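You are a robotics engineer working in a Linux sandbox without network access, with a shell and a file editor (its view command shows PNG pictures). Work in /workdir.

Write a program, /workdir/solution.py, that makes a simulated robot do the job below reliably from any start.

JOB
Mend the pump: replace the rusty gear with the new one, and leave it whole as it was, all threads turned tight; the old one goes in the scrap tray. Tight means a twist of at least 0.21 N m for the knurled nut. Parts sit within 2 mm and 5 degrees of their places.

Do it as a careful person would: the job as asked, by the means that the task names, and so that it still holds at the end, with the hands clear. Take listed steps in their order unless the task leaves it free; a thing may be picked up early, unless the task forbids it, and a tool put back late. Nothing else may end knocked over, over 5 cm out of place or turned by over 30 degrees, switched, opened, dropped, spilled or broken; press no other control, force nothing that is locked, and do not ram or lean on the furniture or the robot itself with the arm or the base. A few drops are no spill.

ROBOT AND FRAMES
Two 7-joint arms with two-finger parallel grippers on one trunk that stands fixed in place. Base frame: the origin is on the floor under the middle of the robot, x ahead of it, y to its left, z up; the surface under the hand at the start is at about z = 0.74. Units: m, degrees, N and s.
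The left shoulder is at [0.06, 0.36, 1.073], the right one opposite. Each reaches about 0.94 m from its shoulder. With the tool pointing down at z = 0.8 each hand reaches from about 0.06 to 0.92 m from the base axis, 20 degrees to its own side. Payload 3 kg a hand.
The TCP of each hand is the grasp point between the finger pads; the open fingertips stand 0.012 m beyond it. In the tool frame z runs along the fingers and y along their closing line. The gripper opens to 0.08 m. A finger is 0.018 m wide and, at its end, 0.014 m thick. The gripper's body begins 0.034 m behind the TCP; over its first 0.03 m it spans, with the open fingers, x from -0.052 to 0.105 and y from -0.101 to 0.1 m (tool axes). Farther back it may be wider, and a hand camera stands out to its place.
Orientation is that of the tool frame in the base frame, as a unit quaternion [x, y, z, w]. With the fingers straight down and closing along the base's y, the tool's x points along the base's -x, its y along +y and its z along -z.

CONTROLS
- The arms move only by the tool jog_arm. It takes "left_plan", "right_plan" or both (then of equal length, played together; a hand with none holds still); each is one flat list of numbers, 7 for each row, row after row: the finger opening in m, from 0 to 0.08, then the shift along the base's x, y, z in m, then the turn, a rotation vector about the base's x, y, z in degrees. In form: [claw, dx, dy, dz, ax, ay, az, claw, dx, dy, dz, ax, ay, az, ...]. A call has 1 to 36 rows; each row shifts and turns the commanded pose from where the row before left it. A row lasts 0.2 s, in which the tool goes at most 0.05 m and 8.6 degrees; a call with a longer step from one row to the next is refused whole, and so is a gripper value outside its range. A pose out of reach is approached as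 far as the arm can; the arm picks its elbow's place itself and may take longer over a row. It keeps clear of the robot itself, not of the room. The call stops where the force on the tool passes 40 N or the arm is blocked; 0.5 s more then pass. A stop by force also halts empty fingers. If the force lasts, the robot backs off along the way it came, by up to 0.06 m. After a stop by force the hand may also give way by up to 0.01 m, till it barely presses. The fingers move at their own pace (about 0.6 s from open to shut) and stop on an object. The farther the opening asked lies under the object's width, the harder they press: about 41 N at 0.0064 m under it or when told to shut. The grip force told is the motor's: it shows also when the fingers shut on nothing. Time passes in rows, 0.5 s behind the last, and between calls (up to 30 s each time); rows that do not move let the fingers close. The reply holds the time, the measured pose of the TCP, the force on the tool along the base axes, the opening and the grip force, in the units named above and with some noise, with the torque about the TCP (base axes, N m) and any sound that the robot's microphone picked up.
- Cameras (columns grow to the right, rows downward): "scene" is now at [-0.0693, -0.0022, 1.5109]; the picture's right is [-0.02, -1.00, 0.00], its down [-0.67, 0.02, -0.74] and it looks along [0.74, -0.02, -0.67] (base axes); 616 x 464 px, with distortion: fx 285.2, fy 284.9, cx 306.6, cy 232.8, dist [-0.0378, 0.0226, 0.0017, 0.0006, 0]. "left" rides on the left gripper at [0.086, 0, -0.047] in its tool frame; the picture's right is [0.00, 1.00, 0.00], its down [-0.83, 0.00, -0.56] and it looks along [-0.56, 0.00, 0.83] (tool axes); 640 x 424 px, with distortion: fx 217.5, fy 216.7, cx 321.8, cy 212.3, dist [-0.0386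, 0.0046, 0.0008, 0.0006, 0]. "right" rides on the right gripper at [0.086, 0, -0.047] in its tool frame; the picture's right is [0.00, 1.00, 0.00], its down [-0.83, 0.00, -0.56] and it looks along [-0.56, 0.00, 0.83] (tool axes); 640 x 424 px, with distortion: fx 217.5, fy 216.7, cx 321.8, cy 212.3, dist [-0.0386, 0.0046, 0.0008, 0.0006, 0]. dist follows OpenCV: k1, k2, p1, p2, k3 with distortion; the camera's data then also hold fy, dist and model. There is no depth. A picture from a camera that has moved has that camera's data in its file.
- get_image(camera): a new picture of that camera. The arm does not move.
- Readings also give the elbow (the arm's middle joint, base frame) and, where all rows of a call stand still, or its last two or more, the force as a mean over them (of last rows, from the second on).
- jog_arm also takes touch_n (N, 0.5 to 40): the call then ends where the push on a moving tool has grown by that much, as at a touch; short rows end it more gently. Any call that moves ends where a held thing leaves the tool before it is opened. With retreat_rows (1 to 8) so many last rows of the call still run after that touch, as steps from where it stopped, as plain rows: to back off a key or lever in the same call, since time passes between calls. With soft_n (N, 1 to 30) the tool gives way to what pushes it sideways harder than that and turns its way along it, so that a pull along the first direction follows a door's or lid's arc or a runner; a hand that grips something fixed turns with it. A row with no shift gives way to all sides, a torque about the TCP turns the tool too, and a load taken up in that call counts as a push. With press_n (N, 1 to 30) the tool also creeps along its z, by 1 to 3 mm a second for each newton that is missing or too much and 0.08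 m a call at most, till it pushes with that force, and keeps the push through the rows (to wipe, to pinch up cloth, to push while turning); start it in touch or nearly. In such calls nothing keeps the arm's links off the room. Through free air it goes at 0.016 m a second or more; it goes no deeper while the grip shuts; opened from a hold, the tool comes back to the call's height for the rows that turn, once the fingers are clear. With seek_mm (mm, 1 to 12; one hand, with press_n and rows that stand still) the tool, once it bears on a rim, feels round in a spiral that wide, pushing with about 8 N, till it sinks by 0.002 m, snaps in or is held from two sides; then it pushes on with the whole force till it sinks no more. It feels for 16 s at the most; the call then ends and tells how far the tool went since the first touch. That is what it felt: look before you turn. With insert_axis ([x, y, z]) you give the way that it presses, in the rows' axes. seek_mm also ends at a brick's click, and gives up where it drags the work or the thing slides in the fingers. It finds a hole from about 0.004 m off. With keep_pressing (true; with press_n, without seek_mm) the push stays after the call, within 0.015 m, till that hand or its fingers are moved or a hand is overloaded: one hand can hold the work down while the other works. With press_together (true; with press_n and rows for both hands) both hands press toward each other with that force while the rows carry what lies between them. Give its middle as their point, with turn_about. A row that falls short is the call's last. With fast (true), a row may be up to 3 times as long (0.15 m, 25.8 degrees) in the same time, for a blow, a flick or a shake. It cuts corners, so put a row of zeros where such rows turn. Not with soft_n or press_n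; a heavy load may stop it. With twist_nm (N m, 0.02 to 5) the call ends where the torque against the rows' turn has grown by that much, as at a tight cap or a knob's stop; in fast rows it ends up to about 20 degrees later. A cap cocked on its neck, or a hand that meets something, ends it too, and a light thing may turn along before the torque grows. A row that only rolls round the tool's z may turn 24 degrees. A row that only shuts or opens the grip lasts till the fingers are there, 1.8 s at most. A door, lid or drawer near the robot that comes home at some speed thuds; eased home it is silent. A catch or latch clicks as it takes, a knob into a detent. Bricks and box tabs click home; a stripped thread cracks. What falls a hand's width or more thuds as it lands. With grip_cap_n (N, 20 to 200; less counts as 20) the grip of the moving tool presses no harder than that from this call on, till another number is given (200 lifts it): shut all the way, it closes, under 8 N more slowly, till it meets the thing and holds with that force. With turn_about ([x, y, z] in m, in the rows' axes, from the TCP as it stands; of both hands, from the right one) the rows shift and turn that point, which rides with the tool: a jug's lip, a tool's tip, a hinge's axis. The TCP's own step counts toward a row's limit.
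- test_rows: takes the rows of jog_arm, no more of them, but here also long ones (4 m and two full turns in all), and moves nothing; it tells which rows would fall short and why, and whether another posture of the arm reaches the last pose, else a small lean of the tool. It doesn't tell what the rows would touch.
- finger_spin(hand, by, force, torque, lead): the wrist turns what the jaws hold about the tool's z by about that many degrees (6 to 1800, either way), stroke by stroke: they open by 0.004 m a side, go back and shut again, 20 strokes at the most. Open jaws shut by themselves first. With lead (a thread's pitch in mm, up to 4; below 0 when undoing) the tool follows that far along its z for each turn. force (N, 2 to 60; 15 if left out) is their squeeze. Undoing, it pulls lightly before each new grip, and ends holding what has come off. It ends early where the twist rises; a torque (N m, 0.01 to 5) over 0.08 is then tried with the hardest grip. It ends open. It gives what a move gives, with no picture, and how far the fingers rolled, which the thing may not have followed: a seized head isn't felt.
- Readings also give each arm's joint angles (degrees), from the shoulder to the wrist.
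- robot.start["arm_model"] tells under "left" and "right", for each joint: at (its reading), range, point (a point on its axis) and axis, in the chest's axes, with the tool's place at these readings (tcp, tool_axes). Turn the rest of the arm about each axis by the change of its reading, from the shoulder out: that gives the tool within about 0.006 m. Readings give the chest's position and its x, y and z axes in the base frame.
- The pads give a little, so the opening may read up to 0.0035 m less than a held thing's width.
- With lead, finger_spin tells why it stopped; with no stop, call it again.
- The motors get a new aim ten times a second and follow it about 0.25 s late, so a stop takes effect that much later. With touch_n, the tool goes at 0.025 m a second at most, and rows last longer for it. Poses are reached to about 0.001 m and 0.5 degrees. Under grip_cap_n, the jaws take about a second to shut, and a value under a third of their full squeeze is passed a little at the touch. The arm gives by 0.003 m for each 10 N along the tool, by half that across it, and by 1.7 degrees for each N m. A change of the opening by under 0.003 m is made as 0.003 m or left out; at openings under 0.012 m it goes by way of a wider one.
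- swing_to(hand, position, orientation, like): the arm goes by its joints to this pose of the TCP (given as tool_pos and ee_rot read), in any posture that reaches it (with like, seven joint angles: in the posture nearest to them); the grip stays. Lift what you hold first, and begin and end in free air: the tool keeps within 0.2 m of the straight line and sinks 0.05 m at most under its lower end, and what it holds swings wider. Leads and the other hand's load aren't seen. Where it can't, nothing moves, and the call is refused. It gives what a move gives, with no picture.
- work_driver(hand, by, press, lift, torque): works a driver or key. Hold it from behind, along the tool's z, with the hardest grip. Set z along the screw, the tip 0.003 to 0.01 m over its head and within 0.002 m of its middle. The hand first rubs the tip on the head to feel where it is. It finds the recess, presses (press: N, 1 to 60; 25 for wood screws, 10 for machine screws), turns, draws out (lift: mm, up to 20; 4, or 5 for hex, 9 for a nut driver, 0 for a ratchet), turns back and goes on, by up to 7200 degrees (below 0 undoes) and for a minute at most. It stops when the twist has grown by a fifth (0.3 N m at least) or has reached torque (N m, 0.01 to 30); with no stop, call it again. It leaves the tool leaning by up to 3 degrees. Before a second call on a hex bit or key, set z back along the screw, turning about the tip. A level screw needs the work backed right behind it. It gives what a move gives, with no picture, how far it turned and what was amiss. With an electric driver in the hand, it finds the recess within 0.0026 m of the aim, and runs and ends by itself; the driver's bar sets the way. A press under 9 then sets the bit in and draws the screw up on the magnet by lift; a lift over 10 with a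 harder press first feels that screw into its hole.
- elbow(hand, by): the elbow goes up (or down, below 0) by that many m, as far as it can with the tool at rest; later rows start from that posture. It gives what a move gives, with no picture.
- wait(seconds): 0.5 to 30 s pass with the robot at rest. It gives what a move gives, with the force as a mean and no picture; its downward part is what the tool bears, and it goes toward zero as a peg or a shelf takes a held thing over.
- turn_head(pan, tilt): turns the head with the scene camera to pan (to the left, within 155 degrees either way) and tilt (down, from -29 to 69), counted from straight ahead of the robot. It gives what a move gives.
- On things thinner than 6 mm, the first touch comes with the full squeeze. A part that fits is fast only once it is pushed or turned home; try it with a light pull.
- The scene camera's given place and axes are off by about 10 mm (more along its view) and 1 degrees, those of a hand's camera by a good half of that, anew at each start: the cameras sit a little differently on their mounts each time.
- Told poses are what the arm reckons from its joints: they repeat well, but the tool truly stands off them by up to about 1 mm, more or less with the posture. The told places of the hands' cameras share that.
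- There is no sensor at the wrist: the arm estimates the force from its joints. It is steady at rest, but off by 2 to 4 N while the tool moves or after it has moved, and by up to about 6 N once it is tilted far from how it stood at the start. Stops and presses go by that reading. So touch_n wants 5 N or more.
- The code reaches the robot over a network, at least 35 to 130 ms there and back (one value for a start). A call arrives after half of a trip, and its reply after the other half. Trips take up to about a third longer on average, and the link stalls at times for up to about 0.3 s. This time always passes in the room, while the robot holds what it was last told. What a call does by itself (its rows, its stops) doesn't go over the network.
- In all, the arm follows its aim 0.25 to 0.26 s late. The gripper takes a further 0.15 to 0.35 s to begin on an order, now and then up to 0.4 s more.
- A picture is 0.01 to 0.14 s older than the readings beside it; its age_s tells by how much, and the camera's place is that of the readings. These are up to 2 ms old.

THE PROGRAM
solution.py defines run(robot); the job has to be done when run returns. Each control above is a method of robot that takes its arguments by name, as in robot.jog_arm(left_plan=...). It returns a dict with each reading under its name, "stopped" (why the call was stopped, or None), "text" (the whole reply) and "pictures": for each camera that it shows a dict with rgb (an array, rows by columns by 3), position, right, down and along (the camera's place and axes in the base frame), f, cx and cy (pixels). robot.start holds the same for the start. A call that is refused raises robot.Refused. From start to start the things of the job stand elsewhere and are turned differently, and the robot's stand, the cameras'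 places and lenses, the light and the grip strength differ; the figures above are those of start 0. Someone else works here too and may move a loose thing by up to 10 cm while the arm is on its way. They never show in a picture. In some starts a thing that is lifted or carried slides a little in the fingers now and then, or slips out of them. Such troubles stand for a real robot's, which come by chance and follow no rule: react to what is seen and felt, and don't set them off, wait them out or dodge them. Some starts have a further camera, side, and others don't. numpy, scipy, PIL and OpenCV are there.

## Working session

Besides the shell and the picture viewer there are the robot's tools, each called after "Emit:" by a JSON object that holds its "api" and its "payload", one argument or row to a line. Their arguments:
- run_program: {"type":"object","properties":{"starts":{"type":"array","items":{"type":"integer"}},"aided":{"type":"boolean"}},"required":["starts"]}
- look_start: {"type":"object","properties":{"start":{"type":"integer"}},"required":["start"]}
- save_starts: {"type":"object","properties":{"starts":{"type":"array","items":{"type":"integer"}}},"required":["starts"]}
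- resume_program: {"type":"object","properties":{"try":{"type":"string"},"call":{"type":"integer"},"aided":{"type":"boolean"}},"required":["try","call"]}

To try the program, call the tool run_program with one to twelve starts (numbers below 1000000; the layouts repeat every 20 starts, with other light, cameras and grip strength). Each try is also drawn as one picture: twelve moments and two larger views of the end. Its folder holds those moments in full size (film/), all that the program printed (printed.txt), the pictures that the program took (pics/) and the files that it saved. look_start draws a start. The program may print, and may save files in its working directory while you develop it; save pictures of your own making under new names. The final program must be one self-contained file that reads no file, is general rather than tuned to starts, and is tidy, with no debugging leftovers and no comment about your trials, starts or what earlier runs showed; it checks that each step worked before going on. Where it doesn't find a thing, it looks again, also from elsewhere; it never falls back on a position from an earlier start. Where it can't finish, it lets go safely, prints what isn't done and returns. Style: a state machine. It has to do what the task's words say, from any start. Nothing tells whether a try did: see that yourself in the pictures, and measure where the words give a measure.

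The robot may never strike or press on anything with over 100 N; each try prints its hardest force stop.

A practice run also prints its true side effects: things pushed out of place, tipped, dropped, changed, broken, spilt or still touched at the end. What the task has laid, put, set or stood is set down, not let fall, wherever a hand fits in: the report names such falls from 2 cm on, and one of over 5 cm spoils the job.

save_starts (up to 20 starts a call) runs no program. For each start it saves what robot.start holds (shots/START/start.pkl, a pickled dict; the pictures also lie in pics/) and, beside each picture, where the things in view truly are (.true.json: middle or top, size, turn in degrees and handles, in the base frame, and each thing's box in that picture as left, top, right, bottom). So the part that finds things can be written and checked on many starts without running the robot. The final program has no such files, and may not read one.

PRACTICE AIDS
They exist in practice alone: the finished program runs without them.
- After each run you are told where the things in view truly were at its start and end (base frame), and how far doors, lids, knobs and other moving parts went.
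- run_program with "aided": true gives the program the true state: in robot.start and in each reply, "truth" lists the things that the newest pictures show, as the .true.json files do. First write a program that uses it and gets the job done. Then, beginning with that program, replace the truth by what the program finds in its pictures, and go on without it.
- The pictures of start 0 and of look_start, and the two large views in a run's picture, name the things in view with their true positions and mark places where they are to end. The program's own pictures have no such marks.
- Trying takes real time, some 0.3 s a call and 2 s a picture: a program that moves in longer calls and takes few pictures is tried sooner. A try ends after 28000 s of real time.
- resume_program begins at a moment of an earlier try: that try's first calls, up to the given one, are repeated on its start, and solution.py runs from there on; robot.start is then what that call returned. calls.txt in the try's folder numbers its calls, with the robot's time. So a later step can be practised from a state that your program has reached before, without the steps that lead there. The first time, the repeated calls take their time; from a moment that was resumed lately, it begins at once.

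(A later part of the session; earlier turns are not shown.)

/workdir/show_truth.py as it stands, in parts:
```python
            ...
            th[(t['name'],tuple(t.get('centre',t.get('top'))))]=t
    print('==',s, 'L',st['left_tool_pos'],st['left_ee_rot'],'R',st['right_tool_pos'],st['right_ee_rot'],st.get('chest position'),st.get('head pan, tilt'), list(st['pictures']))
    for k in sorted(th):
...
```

View /workdir/v/b.png

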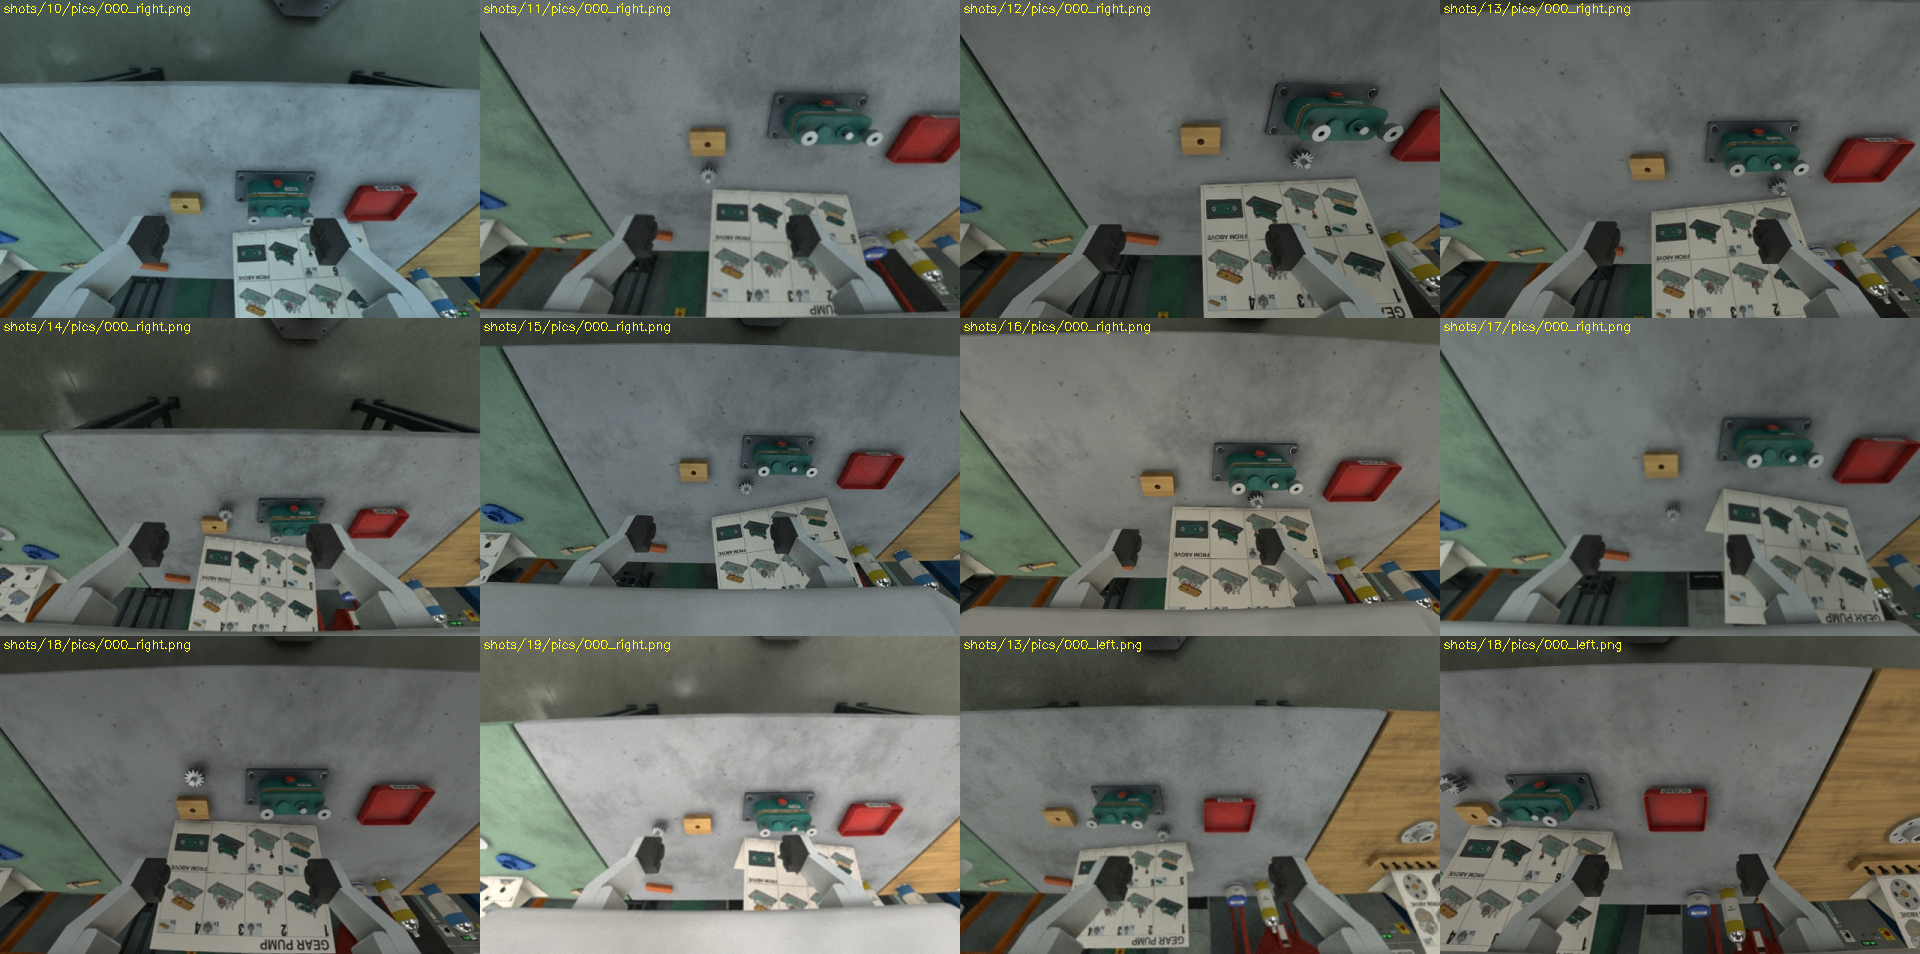

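View /workdir/v/a.png

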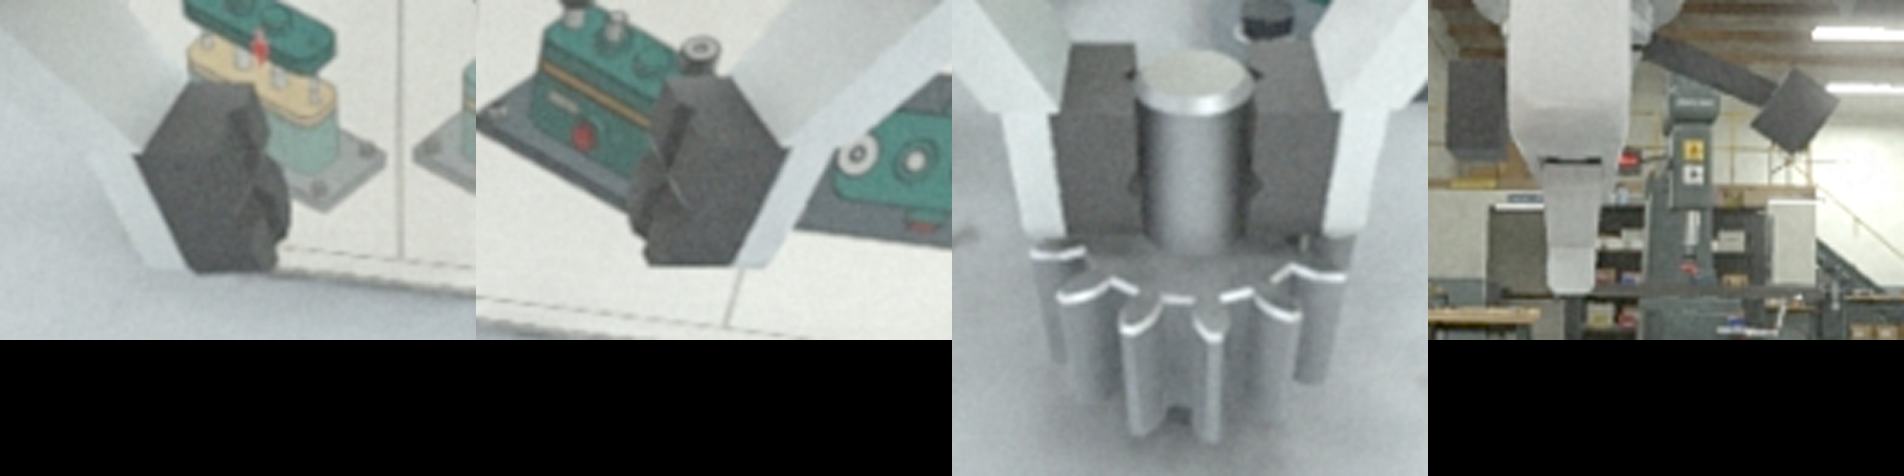

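```bash
cd /workdir; python3 - <<'E'
import pickle,numpy as np
from scipy.spatial.transform import Rotation as Rot
np.set_printoptions(precision=4,suppress=True)
for s in range(20):
    st=pickle.load(open(f'shots/{s}/start.pkl','rb'))
    for h in ('right',):
        p=st['pictures'][h]; R=Rot.from_quat(st[h+'_ee_rot']).as_matrix()
        print(s,h,R.T@(p['position']-st[h+'_tool_pos']),R.T@p['along'],R.T@p['right'],p['f'],p['cx'],p['cy'],p['rgb'].shape,p['dist'],p['model'])
E
mkdir -p src; cat > src/a_geom.py <<'E'
# ----------------------------------------------------------------------------
# Poses (4 x 4 matrices; lengths in m, angles in degrees)
# ----------------------------------------------------------------------------

MM = 0.001
UP = np.array([0.0, 0.0, 1.0])


def shift(x=0.0, y=0.0, z=0.0):
    T = np.eye(4)
    T[:3, 3] = x, y, z
    return T


def turn(x=0.0, y=0.0, z=0.0):
    """The pose that turns by the rotation vector (x, y, z)."""
    T = np.eye(4)
    T[:3, :3] = cv2.Rodrigues(np.radians([x, y, z]))[0]
    return T


def inverse(T):
    I = np.eye(4)
    I[:3, :3] = T[:3, :3].T
    I[:3, 3] = -I[:3, :3] @ T[:3, 3]
    return I


def carry(T, points):
    return points @ T[:3, :3].T + T[:3, 3]


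def placed(T, position):
    """T's orientation at another position."""
    return shift(*(np.asarray(position) - T[:3, 3])) @ T


def nudged(T, x):
    """T shifted by x[:3] and turned about its own origin by x[3:6], in the outer axes."""
    return placed(turn(*x[3:6]) @ T, T[:3, 3] + x[:3])


def rotation_vector(T):
    return Rotation.from_matrix(T[:3, :3]).as_rotvec(degrees=True)


def angle_between(a, b):
    return math.degrees(math.atan2(norm(np.cross(a, b)), np.dot(a, b)))


def bearing(v):
    return math.degrees(math.atan2(v[1], v[0]))


def wrapped(angle, period=360.0):
    return (angle + period / 2) % period - period / 2


def swing(a, b):
    """The shortest rotation vector that brings direction a onto direction b."""
    axis = np.cross(a, b)
    return axis / max(norm(axis), 1e-12) * angle_between(a, b)


def tilt_of(T):
    return angle_between(T[:3, 2], UP)


def distance(A, B):
    return norm(A[:3, 3] - B[:3, 3])


# ----------------------------------------------------------------------------
# Shapes: convex prisms, with the edges that show in a picture
# ----------------------------------------------------------------------------

def circle(radius, x=0.0, y=0.0, corners=28):
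    a = np.linspace(0, 2 * np.pi, corners, endpoint=False)
    return np.c_[x + radius * np.cos(a), y + radius * np.sin(a)]


def oblong(length, width, radius=0.0, x=0.0, y=0.0):
    """A rectangle with rounded corners."""
    outline = []
    for k, (sx, sy) in enumerate(((1, 1), (-1, 1), (-1, -1), (1, -1))):
        for a in np.radians(90 * k + np.linspace(0, 90, 6 if radius else 1)):
            outline.append((x + sx * (length / 2 - radius) + radius * math.cos(a),
                            y + sy * (width / 2 - radius) + radius * math.sin(a)))
    return np.array(outline)


def along_outline(outline, spacing):
    """Evenly spaced points on a closed outline, and its direction at each."""
    steps = np.roll(outline, -1, axis=0) - outline
    ends = np.r_[0, np.cumsum(norm(steps, axis=1))]
    count = max(4, round(ends[-1] / spacing))
    s = (np.arange(count) + 0.5) * ends[-1] / count
    k = np.searchsorted(ends, s) - 1
    direction = steps[k] / norm(steps[k], axis=1)[:, None]
    return outline[k] + direction * (s - ends[k])[:, None], direction


class Shape:
    """A rigid shape. It is described in mm and kept in m."""

    def __init__(self, spacing):
        self.spacing = spacing
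        self.normals, self.offsets, self.first_face = np.zeros((0, 3)), np.zeros(0), []
        self.points, self.tangents = np.zeros((0, 3)), np.zeros((0, 3))
        self.between = np.zeros((0, 2), int)
        self.skin = np.zeros((0, 3))

    def _edge(self, points, tangents, frame, between=(-1, -1)):
        self.points = np.r_[self.points, carry(frame, points * MM)]
        self.tangents = np.r_[self.tangents, tangents @ frame[:3, :3].T * self.spacing * MM]
        self.between = np.r_[self.between, np.tile(between, (len(points), 1))]

    def curve(self, outline, z, frame=np.eye(4), where=None):
        """A closed edge at height z, or the part of it that `where` picks."""
        p, t = along_outline(outline, self.spacing)
        if where:
            p, t = p[where(p)], t[where(p)]
        self._edge(np.c_[p, np.full(len(p), z)], np.c_[t, np.zeros(len(t))], frame)
        return self

    def line(self, a, b, frame=np.eye(4), between=(-1, -1)):
        """A straight edge; with `between`, one that shows only as the outline of those faces."""
        a, b = np.array(a, float), np.array(b, float)
        count = max(1, round(norm(b - a) / self.spacing))
        points = a + np.outer((np.arange(count) + 0.5) / count, b - a)
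        self._edge(points, np.tile((b - a) / norm(b - a), (count, 1)), frame, between)
        return self

    def prism(self, outline, low, high, edges="top bottom sides", frame=np.eye(4)):
        """A solid over a convex, anticlockwise outline."""
        first, count = len(self.offsets), len(outline)
        steps = np.roll(outline, -1, axis=0) - outline
        out = np.c_[steps[:, 1], -steps[:, 0]] / norm(steps, axis=1)[:, None]
        normals = np.r_[np.c_[out, np.zeros(count)], [UP, -UP]] @ frame[:3, :3].T
        offsets = np.r_[(out * outline).sum(1), high, -low] * MM + normals @ frame[:3, 3]
        self.normals, self.offsets = np.r_[self.normals, normals], np.r_[self.offsets, offsets]
        self.first_face.append(first)
        if "top" in edges:
            self.curve(outline, high, frame)
        if "bottom" in edges:
            self.curve(outline, low, frame)
        if "sides" in edges:
            for k, corner in enumerate(outline):
                self.line((*corner, low), (*corner, high), frame,
                          (first + (k - 1) % count, first + k))
        gap = 3 * self.spacing
        rim, middle = along_outline(outline, gap)[0], outline.mean(0)
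        rings = max(1, round(norm(rim - middle, axis=1).min() / gap))
        layers = [(rim, z) for z in np.linspace(low, high, 2 + int((high - low) / gap))]
        layers += [(middle + (rim - middle) * k / rings, z)
                   for k in range(1, rings) for z in (low, high)]
        for ring, z in layers:
            self.skin = np.r_[self.skin, carry(frame, np.c_[ring, np.full(len(ring), z)] * MM)]
        self.radius = norm(self.skin, axis=1).max()
        return self

    def depth(self, points):
        """How far points (in the shape's frame) lie outside it; below 0 inside."""
        beyond = points @ self.normals.T - self.offsets
        return np.maximum.reduceat(beyond, self.first_face, axis=1).min(1)

    def hides(self, points, eye):
        """Which of the points (in the shape's frame) it hides from the eye."""
        hidden = np.zeros(len(points), bool)
        rays = points - eye
        near = norm(np.cross(rays, eye), axis=1) < self.radius * norm(rays, axis=1)
        if near.any():
            offsets = self.offsets - 0.3 * MM
            at_point = (points[near] @ self.normals.T - offsets).astype(np.float32)
            at_eye = (self.normals @ eye - offsets).astype(np.float32)
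            crossing = at_point / (at_point - at_eye + 1e-12)
            enters = np.where(at_point > 0, np.where(at_eye > 0, 2, crossing), 0)
            leaves = np.where((at_point <= 0) & (at_eye > 0), crossing, 1)
            hidden[near] = (np.maximum.reduceat(enters, self.first_face, axis=1)
                            < np.minimum.reduceat(leaves, self.first_face, axis=1)).any(1)
        return hidden

    def edges_from(self, eye):
        """The indices of the edge points that show from the eye (in the shape's frame)."""
        front = self.normals @ eye > self.offsets
        a, b = self.between.T
        shown = np.flatnonzero((a < 0) | (front[a] != front[b]))
        return shown[~self.hides(self.points[shown], eye)]
E
cat > src/c_fit.py <<'E'
# ----------------------------------------------------------------------------
# Pictures, and fitting shapes to their edges
# ----------------------------------------------------------------------------

def camera_pose(picture):
    T = shift(*picture["position"])
    axes = np.c_[picture["right"], picture["down"], picture["along"]]
    T[:3, :3] = Rotation.from_matrix(axes).as_matrix()
    return T


class Mount:
    """Where a hand's camera sits in the tool frame: as told, and as measured."""

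    def __init__(self, told):
        self.told, self.pose, self.measured = told, told, False


class View:
    """A picture of a hand camera, with the hand's pose and opening."""

    def __init__(self, picture, mount, gap):
        self.mount, self.gap = mount, gap
        self.tool = camera_pose(picture) @ inverse(mount.told)
        self.focal = np.array([picture["f"], picture.get("fy", picture["f"])])
        self.centre = np.array([picture["cx"], picture["cy"]])
        self.dist = np.array(picture.get("dist", np.zeros(5)), float)
        self.rgb = np.asarray(picture["rgb"], np.float32)
        self.size = np.array(self.rgb.shape[1::-1])
        smooth = cv2.GaussianBlur(self.rgb, (0, 0), 0.7) / np.median(self.rgb)
        gx, gy = (cv2.Scharr(smooth, cv2.CV_32F, *d, scale=1 / 32) for d in ((1, 0), (0, 1)))
        self.tensor = np.dstack([(gx * gx - gy * gy).mean(2), (2 * gx * gy).mean(2)])
        self.clear_edge = 0.015 + 2.0 * math.sqrt(np.median(norm(self.tensor, axis=2)))

    @property
    def camera(self):
        return self.tool @ self.mount.pose

    def hand(self):
        """The hand's own shapes with their poses."""
        return [(shape, self.tool @ T) for shape, T in hand_parts(self.gap)]

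    def project(self, points):
        """The pixels of points that are given in the camera's frame."""
        p = np.clip(points[..., :2] / np.maximum(points[..., 2:], 1e-3), -2.5, 2.5)
        k1, k2, p1, p2, k3 = self.dist
        x, y = p[..., 0], p[..., 1]
        r2 = x * x + y * y
        scale = 1 + r2 * (k1 + r2 * (k2 + r2 * k3))
        return np.stack([x * scale + 2 * p1 * x * y + p2 * (r2 + 2 * x * x),
                         y * scale + 2 * p2 * x * y + p1 * (r2 + 2 * y * y)],
                        -1) * self.focal + self.centre

    def pixels(self, points):
        return self.project(carry(inverse(self.camera), points))

    def inside(self, pixels, border=4):
        return ((pixels > border) & (pixels < self.size - 1 - border)).all(-1)

    def sees(self, points, blockers=()):
        """Which of the points lie in the picture, not behind the hand or a blocker."""
        seen = self.inside(self.pixels(points))
        for shape, T in [*self.hand(), *blockers]:
            back = inverse(T)
            seen[seen] = ~shape.hides(carry(back, points[seen]), carry(back, self.camera[:3, 3]))
        return seen

    def contrast(self, pixels, normals):
        """The picture's slope at pixels[i, j] across an edge with the normal normals[i]."""
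        a, b = cv2.remap(self.tensor, pixels.astype(np.float32), None, cv2.INTER_CUBIC).T
        nx, ny = normals.T
        across = (a * (nx * nx - ny * ny) + b * 2 * nx * ny).T
        return np.sqrt(np.maximum(across, 0)) / self.clear_edge


class Trace:
    """The edge points of a shape that should show in a view, as they lie in the picture."""

    def __init__(self, view, shape, pose, blockers=()):
        to_camera = inverse(view.camera) @ pose
        shown = shape.edges_from(inverse(to_camera)[:3, 3])
        shown = shown[view.sees(carry(pose, shape.points[shown]), blockers)]
        self.view, self.points = view, shape.points[shown]
        self.pixels = view.project(carry(to_camera, self.points))
        steps = view.project(carry(to_camera, self.points + 0.1 * shape.tangents[shown]))
        steps = (steps - self.pixels) * 10
        length = norm(steps, axis=1) + 1e-9
        self.normals = np.c_[steps[:, 1], -steps[:, 0]] / length[:, None]
        self.weights = np.minimum(length, 3.0)

    def profile(self, offsets):
        if not len(self.points):
            return np.zeros((0, len(offsets)))
        return self.view.contrast(
            self.pixels[:, None] + offsets[:, None] * self.normals[:, None], self.normals)

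    def snap(self, reach):
        """The nearest clear edge to each point within reach (pixels), and how sure it is."""
        offsets = np.arange(-reach - 1, reach + 1.01, 0.5)
        slope = self.profile(offsets)
        left, middle, right = slope[:, :-2], slope[:, 1:-1], slope[:, 2:]
        merit = ((middle >= left) & (middle > right)) * middle / (middle + 1.5)
        merit = merit * np.exp(-0.5 * (offsets[1:-1] / reach) ** 2)
        best = np.arange(len(slope)), merit.argmax(1)
        a, b, c = left[best], middle[best], right[best]
        offset = offsets[1:-1][best[1]] + 0.25 * (a - c) / np.minimum(a - 2 * b + c, -1e-6)
        sureness = (merit[best] > 0) * b * b / (b * b + 1)
        return self.pixels + np.clip(offset, -9, 9)[:, None] * self.normals, sureness

    def support(self):
        """For each point, 0 to 1: whether an edge has its crest there."""
        slope = self.profile(np.array([-2.0, -0.7, 0.0, 0.7, 2.0]))
        crest = slope[:, 1:4].max(1)
        share = crest / np.maximum(slope.max(1), 1e-6)
        return crest * crest / (crest * crest + 1) * share ** 2


def fit(scene, x, spread, reaches=(5, 3, 2, 1.5)):
    """Refines x so that the edges of scene(x) fall on the pictures' edges.

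    scene(x) lists (view, shape, pose, blockers); spread is how far each of x may be off.
    """
    x, spread = np.array(x, float), np.array(spread, float)
    start = x.copy()
    for reach in reaches:
        traces = [Trace(*item) for item in scene(x)]
        snaps = [trace.snap(reach) for trace in traces]
        weights = np.concatenate([t.weights * s[1] for t, s in zip(traces, snaps)]) / 3

        def misses(at):
            return np.concatenate([
                ((view.project(carry(inverse(view.camera) @ pose, trace.points)) - snap[0])
                 * trace.normals).sum(1)
                for (view, _, pose, _), trace, snap in zip(scene(at), traces, snaps)])

        miss = misses(x)
        slopes = np.array([(misses(x + 1e-3 * step) - miss) * 1e3 for step in np.diag(spread)]).T
        step = np.zeros(len(x))
        for _ in range(5):
            w = weights / (1 + ((miss + slopes @ step) / (0.35 * reach)) ** 2) ** 2
            step = -np.linalg.solve(slopes.T * w @ slopes + np.eye(len(x)),
                                    slopes.T * w @ miss + (x - start) / spread)
        x = x + step * spread
    scene(x)
    return x


def agreement(views, shape, pose, blockers=()):
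    """The share of a shape's edges that the views bear out, and their length in pixels."""
    traces = [Trace(view, shape, pose, blockers) for view in views]
    length = sum(trace.weights.sum() for trace in traces)
    return sum(trace.weights @ trace.support() for trace in traces) / max(length, 1.0), length
E
cat > src/0_head.py <<'E'
import math

import cv2
import numpy as np
from numpy.linalg import norm
from scipy import ndimage
from scipy.spatial.transform import Rotation
E
```

```text
0 right [ 0.0855 -0.001  -0.0476] [-0.5605 -0.0024  0.8281] [-0.001   1.      0.0022] 217.5 321.8 212.3 (424, 640, 3) [-0.0386  0.0046  0.0008  0.0006  0.    ] radial
1 right [ 0.0867  0.0005 -0.0473] [-0.5638 -0.0003  0.8259] [0.     1.     0.0003] 217.5 321.8 212.3 (424, 640, 3) [-0.0386  0.0046  0.0008  0.0006  0.    ] radial
2 right [ 0.0867 -0.0001 -0.0477] [-0.5624 -0.0001  0.8268] [0.0011 1.     0.0007] 217.5 321.8 212.3 (424, 640, 3) [-0.0386  0.0046  0.0008  0.0006  0.    ] radial
3 right [ 0.0862 -0.0006 -0.0472] [-0.5624  0.0017  0.8268] [ 0.0025  1.     -0.0003] 217.5 321.8 212.3 (424, 640, 3) [-0.0386  0.0046  0.0008  0.0006  0.    ] radial
4 right [ 0.0864  0.0004 -0.0476] [-0.5609 -0.0003  0.8279] [-0.0008  1.     -0.0002] 217.5 321.8 212.3 (424, 640, 3) [-0.0386  0.0046  0.0008  0.0006  0.    ] radial
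5 right [ 0.0865  0.0001 -0.0474] [-0.5634 -0.0012  0.8261] [-0.0012  1.      0.0007] 217.5 321.8 212.3 (424, 640, 3) [-0.0386  0.0046  0.0008  0.0006  0.    ] radial
6 right [ 0.0853  0.0002 -0.0472] [-0.5629  0.0012  0.8265] [ 0.0014  1.     -0.0004] 217.5 321.8 212.3 (424, 640, 3) [-0.0386  0.0046  0.0008  0.0006  0.    ] radial
7 right [ 0.0852 -0.001  -0.0475] [-0.5619  0.0001  0.8272] [-0.0014  1.     -0.0011] 217.5 321.8 212.3 (424, 640, 3) [-0.0386  0.0046  0.0008  0.0006  0.    ] radial
8 right [ 0.0856 -0.0009 -0.0474] [-0.5615 -0.0011  0.8275] [0.0012 1.     0.0022] 217.5 321.8 212.3 (424, 640, 3) [-0.0386  0.0046  0.0008  0.0006  0.    ] radial
9 right [ 0.0856  0.0009 -0.0473] [-0.5616 -0.0007  0.8274] [0.     1.     0.0008] 217.5 321.8 212.3 (424, 640, 3) [-0.0386  0.0046  0.0008  0.0006  0.    ] radial
10 right [ 0.0851 -0.0006 -0.0476] [-0.5621 -0.0006  0.8271] [-0.0007  1.      0.0003] 217.5 321.8 212.3 (424, 640, 3) [-0.0386  0.0046  0.0008  0.0006  0.    ] radial
11 right [ 0.0851  0.0008 -0.0475] [-0.5623  0.0002  0.8269] [0.0007 1.     0.0002] 217.5 321.8 212.3 (424, 640, 3) [-0.0386  0.0046  0.0008  0.0006  0.    ] radial
12 right [ 0.0861 -0.0008 -0.0473] [-0.5634  0.0004  0.8262] [0.0011 1.     0.0003] 217.5 321.8 212.3 (424, 640, 3) [-0.0386  0.0046  0.0008  0.0006  0.    ] radial
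13 right [ 0.0863 -0.001  -0.0475] [-0.5618 -0.0001  0.8272] [-0.0004  1.     -0.0002] 217.5 321.8 212.3 (424, 640, 3) [-0.0386  0.0046  0.0008  0.0006  0.    ] radial
14 right [ 0.0851 -0.0009 -0.0473] [-0.5629  0.0006  0.8266] [0.0013 1.     0.0001] 217.5 321.8 212.3 (424, 640, 3) [-0.0386  0.0046  0.0008  0.0006  0.    ] radial
15 right [ 0.0873  0.0001 -0.0468] [-0.5635  0.0006  0.8262] [-0.0003  1.     -0.001 ] 217.5 321.8 212.3 (424, 640, 3) [-0.0386  0.0046  0.0008  0.0006  0.    ] radial
16 right [ 0.0857 -0.001  -0.0475] [-0.5623  0.0008  0.8269] [0.0016 1.     0.    ] 217.5 321.8 212.3 (424, 640, 3) [-0.0386  0.0046  0.0008  0.0006  0.    ] radial
17 right [ 0.0865 -0.0006 -0.0475] [-0.5627  0.0005  0.8266] [0.0028 1.     0.0013] 217.5 321.8 212.3 (424, 640, 3) [-0.0386  0.0046  0.0008  0.0006  0.    ] radial
18 right [ 0.0861  0.0009 -0.0473] [-0.5634 -0.      0.8262] [-0.0011  1.     -0.0006] 217.5 321.8 212.3 (424, 640, 3) [-0.0386  0.0046  0.0008  0.0006  0.    ] radial
19 right [ 0.085   0.0004 -0.0473] [-0.5638 -0.0001  0.8259] [-0.0004  1.     -0.0002] 217.5 321.8 212.3 (424, 640, 3) [-0.0386  0.0046  0.0008  0.0006  0.    ] radial
```

```bash
cd /workdir && ls -la && ls src runs
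```

```text
total 64
drwxr-xr-x  8 agent agent 4096 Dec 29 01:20 .
drwxr-xr-x 22 root  root  4096 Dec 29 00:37 ..
-rw-r--r--  1 agent agent 3250 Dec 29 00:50 lib0.py
-rw-r--r--  1 agent agent  794 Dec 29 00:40 mont.py
-rw-r--r--  1 agent agent  414 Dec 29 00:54 mv.py
drwxr-xr-x  2 agent agent 4096 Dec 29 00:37 pics
drwxr-xr-x 13 agent agent 4096 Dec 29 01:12 runs
drwxr-xr-x 22 agent agent 4096 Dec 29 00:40 shots
-rw-r--r--  1 agent agent  578 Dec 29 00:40 show_truth.py
-rw-r--r--  1 agent agent 4354 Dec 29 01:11 solution.py
drwxr-xr-x  2 agent agent 4096 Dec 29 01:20 src
drwxr-xr-x  3 agent agent 4096 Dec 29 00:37 start0
-rw-r--r--  1 agent agent 1104 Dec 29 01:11 t1.py
drwxr-xr-x  2 agent agent 4096 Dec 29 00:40 v
runs:
002_start0
003_start2
004_start2
005_start2
006_start2
007_start2
008_start2
009_start2
010_start3
010_start5
011_start2

src:
0_head.py
a_geom.py
c_fit.py
```

```bash
cd /workdir && cat src/0_head.py src/a_geom.py src/c_fit.py
```

```text
import math

import cv2
import numpy as np
from numpy.linalg import norm
from scipy import ndimage
from scipy.spatial.transform import Rotation
# ----------------------------------------------------------------------------
# Poses (4 x 4 matrices; lengths in m, angles in degrees)
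# ----------------------------------------------------------------------------

MM = 0.001
UP = np.array([0.0, 0.0, 1.0])


def shift(x=0.0, y=0.0, z=0.0):
    T = np.eye(4)
    T[:3, 3] = x, y, z
    return T


def turn(x=0.0, y=0.0, z=0.0):
    """The pose that turns by the rotation vector (x, y, z)."""
    T = np.eye(4)
    T[:3, :3] = cv2.Rodrigues(np.radians([x, y, z]))[0]
    return T


def inverse(T):
    I = np.eye(4)
    I[:3, :3] = T[:3, :3].T
    I[:3, 3] = -I[:3, :3] @ T[:3, 3]
    return I


def carry(T, points):
    return points @ T[:3, :3].T + T[:3, 3]


def placed(T, position):
    """T's orientation at another position."""
    return shift(*(np.asarray(position) - T[:3, 3])) @ T


def nudged(T, x):
    """T shifted by x[:3] and turned about its own origin by x[3:6], in the outer axes."""
    return placed(turn(*x[3:6]) @ T, T[:3, 3] + x[:3])


def rotation_vector(T):
    return Rotation.from_matrix(T[:3, :3]).as_rotvec(degrees=True)


def angle_between(a, b):
    return math.degrees(math.atan2(norm(np.cross(a, b)), np.dot(a, b)))


def bearing(v):
    return math.degrees(math.atan2(v[1], v[0]))


def wrapped(angle, period=360.0):
    return (angle + period / 2) % period - period / 2


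def swing(a, b):
    """The shortest rotation vector that brings direction a onto direction b."""
    axis = np.cross(a, b)
    return axis / max(norm(axis), 1e-12) * angle_between(a, b)


def tilt_of(T):
    return angle_between(T[:3, 2], UP)


def distance(A, B):
    return norm(A[:3, 3] - B[:3, 3])


# ----------------------------------------------------------------------------
# Shapes: convex prisms, with the edges that show in a picture
# ----------------------------------------------------------------------------

def circle(radius, x=0.0, y=0.0, corners=28):
    a = np.linspace(0, 2 * np.pi, corners, endpoint=False)
    return np.c_[x + radius * np.cos(a), y + radius * np.sin(a)]


def oblong(length, width, radius=0.0, x=0.0, y=0.0):
    """A rectangle with rounded corners."""
    outline = []
    for k, (sx, sy) in enumerate(((1, 1), (-1, 1), (-1, -1), (1, -1))):
        for a in np.radians(90 * k + np.linspace(0, 90, 6 if radius else 1)):
            outline.append((x + sx * (length / 2 - radius) + radius * math.cos(a),
                            y + sy * (width / 2 - radius) + radius * math.sin(a)))
    return np.array(outline)


def along_outline(outline, spacing):
    """Evenly spaced points on a closed outline, and its direction at each."""
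    steps = np.roll(outline, -1, axis=0) - outline
    ends = np.r_[0, np.cumsum(norm(steps, axis=1))]
    count = max(4, round(ends[-1] / spacing))
    s = (np.arange(count) + 0.5) * ends[-1] / count
    k = np.searchsorted(ends, s) - 1
    direction = steps[k] / norm(steps[k], axis=1)[:, None]
    return outline[k] + direction * (s - ends[k])[:, None], direction


class Shape:
    """A rigid shape. It is described in mm and kept in m."""

    def __init__(self, spacing):
        self.spacing = spacing
        self.normals, self.offsets, self.first_face = np.zeros((0, 3)), np.zeros(0), []
        self.points, self.tangents = np.zeros((0, 3)), np.zeros((0, 3))
        self.between = np.zeros((0, 2), int)
        self.skin = np.zeros((0, 3))

    def _edge(self, points, tangents, frame, between=(-1, -1)):
        self.points = np.r_[self.points, carry(frame, points * MM)]
        self.tangents = np.r_[self.tangents, tangents @ frame[:3, :3].T * self.spacing * MM]
        self.between = np.r_[self.between, np.tile(between, (len(points), 1))]

    def curve(self, outline, z, frame=np.eye(4), where=None):
        """A closed edge at height z, or the part of it that `where` picks."""
        p, t = along_outline(outline, self.spacing)
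        if where:
            p, t = p[where(p)], t[where(p)]
        self._edge(np.c_[p, np.full(len(p), z)], np.c_[t, np.zeros(len(t))], frame)
        return self

    def line(self, a, b, frame=np.eye(4), between=(-1, -1)):
        """A straight edge; with `between`, one that shows only as the outline of those faces."""
        a, b = np.array(a, float), np.array(b, float)
        count = max(1, round(norm(b - a) / self.spacing))
        points = a + np.outer((np.arange(count) + 0.5) / count, b - a)
        self._edge(points, np.tile((b - a) / norm(b - a), (count, 1)), frame, between)
        return self

    def prism(self, outline, low, high, edges="top bottom sides", frame=np.eye(4)):
        """A solid over a convex, anticlockwise outline."""
        first, count = len(self.offsets), len(outline)
        steps = np.roll(outline, -1, axis=0) - outline
        out = np.c_[steps[:, 1], -steps[:, 0]] / norm(steps, axis=1)[:, None]
        normals = np.r_[np.c_[out, np.zeros(count)], [UP, -UP]] @ frame[:3, :3].T
        offsets = np.r_[(out * outline).sum(1), high, -low] * MM + normals @ frame[:3, 3]
        self.normals, self.offsets = np.r_[self.normals, normals], np.r_[self.offsets, offsets]
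        self.first_face.append(first)
        if "top" in edges:
            self.curve(outline, high, frame)
        if "bottom" in edges:
            self.curve(outline, low, frame)
        if "sides" in edges:
            for k, corner in enumerate(outline):
                self.line((*corner, low), (*corner, high), frame,
                          (first + (k - 1) % count, first + k))
        gap = 3 * self.spacing
        rim, middle = along_outline(outline, gap)[0], outline.mean(0)
        rings = max(1, round(norm(rim - middle, axis=1).min() / gap))
        layers = [(rim, z) for z in np.linspace(low, high, 2 + int((high - low) / gap))]
        layers += [(middle + (rim - middle) * k / rings, z)
                   for k in range(1, rings) for z in (low, high)]
        for ring, z in layers:
            self.skin = np.r_[self.skin, carry(frame, np.c_[ring, np.full(len(ring), z)] * MM)]
        self.radius = norm(self.skin, axis=1).max()
        return self

    def depth(self, points):
        """How far points (in the shape's frame) lie outside it; below 0 inside."""
        beyond = points @ self.normals.T - self.offsets
        return np.maximum.reduceat(beyond, self.first_face, axis=1).min(1)

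    def hides(self, points, eye):
        """Which of the points (in the shape's frame) it hides from the eye."""
        hidden = np.zeros(len(points), bool)
        rays = points - eye
        near = norm(np.cross(rays, eye), axis=1) < self.radius * norm(rays, axis=1)
        if near.any():
            offsets = self.offsets - 0.3 * MM
            at_point = (points[near] @ self.normals.T - offsets).astype(np.float32)
            at_eye = (self.normals @ eye - offsets).astype(np.float32)
            crossing = at_point / (at_point - at_eye + 1e-12)
            enters = np.where(at_point > 0, np.where(at_eye > 0, 2, crossing), 0)
            leaves = np.where((at_point <= 0) & (at_eye > 0), crossing, 1)
            hidden[near] = (np.maximum.reduceat(enters, self.first_face, axis=1)
                            < np.minimum.reduceat(leaves, self.first_face, axis=1)).any(1)
        return hidden

    def edges_from(self, eye):
        """The indices of the edge points that show from the eye (in the shape's frame)."""
        front = self.normals @ eye > self.offsets
        a, b = self.between.T
        shown = np.flatnonzero((a < 0) | (front[a] != front[b]))
        return shown[~self.hides(self.points[shown], eye)]
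# ----------------------------------------------------------------------------
# Pictures, and fitting shapes to their edges
# ----------------------------------------------------------------------------

def camera_pose(picture):
    T = shift(*picture["position"])
    axes = np.c_[picture["right"], picture["down"], picture["along"]]
    T[:3, :3] = Rotation.from_matrix(axes).as_matrix()
    return T


class Mount:
    """Where a hand's camera sits in the tool frame: as told, and as measured."""

    def __init__(self, told):
        self.told, self.pose, self.measured = told, told, False


class View:
    """A picture of a hand camera, with the hand's pose and opening."""

    def __init__(self, picture, mount, gap):
        self.mount, self.gap = mount, gap
        self.tool = camera_pose(picture) @ inverse(mount.told)
        self.focal = np.array([picture["f"], picture.get("fy", picture["f"])])
        self.centre = np.array([picture["cx"], picture["cy"]])
        self.dist = np.array(picture.get("dist", np.zeros(5)), float)
        self.rgb = np.asarray(picture["rgb"], np.float32)
        self.size = np.array(self.rgb.shape[1::-1])
        smooth = cv2.GaussianBlur(self.rgb, (0, 0), 0.7) / np.median(self.rgb)
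        gx, gy = (cv2.Scharr(smooth, cv2.CV_32F, *d, scale=1 / 32) for d in ((1, 0), (0, 1)))
        self.tensor = np.dstack([(gx * gx - gy * gy).mean(2), (2 * gx * gy).mean(2)])
        self.clear_edge = 0.015 + 2.0 * math.sqrt(np.median(norm(self.tensor, axis=2)))

    @property
    def camera(self):
        return self.tool @ self.mount.pose

    def hand(self):
        """The hand's own shapes with their poses."""
        return [(shape, self.tool @ T) for shape, T in hand_parts(self.gap)]

    def project(self, points):
        """The pixels of points that are given in the camera's frame."""
        p = np.clip(points[..., :2] / np.maximum(points[..., 2:], 1e-3), -2.5, 2.5)
        k1, k2, p1, p2, k3 = self.dist
        x, y = p[..., 0], p[..., 1]
        r2 = x * x + y * y
        scale = 1 + r2 * (k1 + r2 * (k2 + r2 * k3))
        return np.stack([x * scale + 2 * p1 * x * y + p2 * (r2 + 2 * x * x),
                         y * scale + 2 * p2 * x * y + p1 * (r2 + 2 * y * y)],
                        -1) * self.focal + self.centre

    def pixels(self, points):
        return self.project(carry(inverse(self.camera), points))

    def inside(self, pixels, border=4):
        return ((pixels > border) & (pixels < self.size - 1 - border)).all(-1)

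    def sees(self, points, blockers=()):
        """Which of the points lie in the picture, not behind the hand or a blocker."""
        seen = self.inside(self.pixels(points))
        for shape, T in [*self.hand(), *blockers]:
            back = inverse(T)
            seen[seen] = ~shape.hides(carry(back, points[seen]), carry(back, self.camera[:3, 3]))
        return seen

    def contrast(self, pixels, normals):
        """The picture's slope at pixels[i, j] across an edge with the normal normals[i]."""
        a, b = cv2.remap(self.tensor, pixels.astype(np.float32), None, cv2.INTER_CUBIC).T
        nx, ny = normals.T
        across = (a * (nx * nx - ny * ny) + b * 2 * nx * ny).T
        return np.sqrt(np.maximum(across, 0)) / self.clear_edge


class Trace:
    """The edge points of a shape that should show in a view, as they lie in the picture."""

    def __init__(self, view, shape, pose, blockers=()):
        to_camera = inverse(view.camera) @ pose
        shown = shape.edges_from(inverse(to_camera)[:3, 3])
        shown = shown[view.sees(carry(pose, shape.points[shown]), blockers)]
        self.view, self.points = view, shape.points[shown]
        self.pixels = view.project(carry(to_camera, self.points))
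        steps = view.project(carry(to_camera, self.points + 0.1 * shape.tangents[shown]))
        steps = (steps - self.pixels) * 10
        length = norm(steps, axis=1) + 1e-9
        self.normals = np.c_[steps[:, 1], -steps[:, 0]] / length[:, None]
        self.weights = np.minimum(length, 3.0)

    def profile(self, offsets):
        if not len(self.points):
            return np.zeros((0, len(offsets)))
        return self.view.contrast(
            self.pixels[:, None] + offsets[:, None] * self.normals[:, None], self.normals)

    def snap(self, reach):
        """The nearest clear edge to each point within reach (pixels), and how sure it is."""
        offsets = np.arange(-reach - 1, reach + 1.01, 0.5)
        slope = self.profile(offsets)
        left, middle, right = slope[:, :-2], slope[:, 1:-1], slope[:, 2:]
        merit = ((middle >= left) & (middle > right)) * middle / (middle + 1.5)
        merit = merit * np.exp(-0.5 * (offsets[1:-1] / reach) ** 2)
        best = np.arange(len(slope)), merit.argmax(1)
        a, b, c = left[best], middle[best], right[best]
        offset = offsets[1:-1][best[1]] + 0.25 * (a - c) / np.minimum(a - 2 * b + c, -1e-6)
        sureness = (merit[best] > 0) * b * b / (b * b + 1)
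        return self.pixels + np.clip(offset, -9, 9)[:, None] * self.normals, sureness

    def support(self):
        """For each point, 0 to 1: whether an edge has its crest there."""
        slope = self.profile(np.array([-2.0, -0.7, 0.0, 0.7, 2.0]))
        crest = slope[:, 1:4].max(1)
        share = crest / np.maximum(slope.max(1), 1e-6)
        return crest * crest / (crest * crest + 1) * share ** 2


def fit(scene, x, spread, reaches=(5, 3, 2, 1.5)):
    """Refines x so that the edges of scene(x) fall on the pictures' edges.

    scene(x) lists (view, shape, pose, blockers); spread is how far each of x may be off.
    """
    x, spread = np.array(x, float), np.array(spread, float)
    start = x.copy()
    for reach in reaches:
        traces = [Trace(*item) for item in scene(x)]
        snaps = [trace.snap(reach) for trace in traces]
        weights = np.concatenate([t.weights * s[1] for t, s in zip(traces, snaps)]) / 3

        def misses(at):
            return np.concatenate([
                ((view.project(carry(inverse(view.camera) @ pose, trace.points)) - snap[0])
                 * trace.normals).sum(1)
                for (view, _, pose, _), trace, snap in zip(scene(at), traces, snaps)])

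        miss = misses(x)
        slopes = np.array([(misses(x + 1e-3 * step) - miss) * 1e3 for step in np.diag(spread)]).T
        step = np.zeros(len(x))
        for _ in range(5):
            w = weights / (1 + ((miss + slopes @ step) / (0.35 * reach)) ** 2) ** 2
            step = -np.linalg.solve(slopes.T * w @ slopes + np.eye(len(x)),
                                    slopes.T * w @ miss + (x - start) / spread)
        x = x + step * spread
    scene(x)
    return x


def agreement(views, shape, pose, blockers=()):
    """The share of a shape's edges that the views bear out, and their length in pixels."""
    traces = [Trace(view, shape, pose, blockers) for view in views]
    length = sum(trace.weights.sum() for trace in traces)
    return sum(trace.weights @ trace.support() for trace in traces) / max(length, 1.0), length
```

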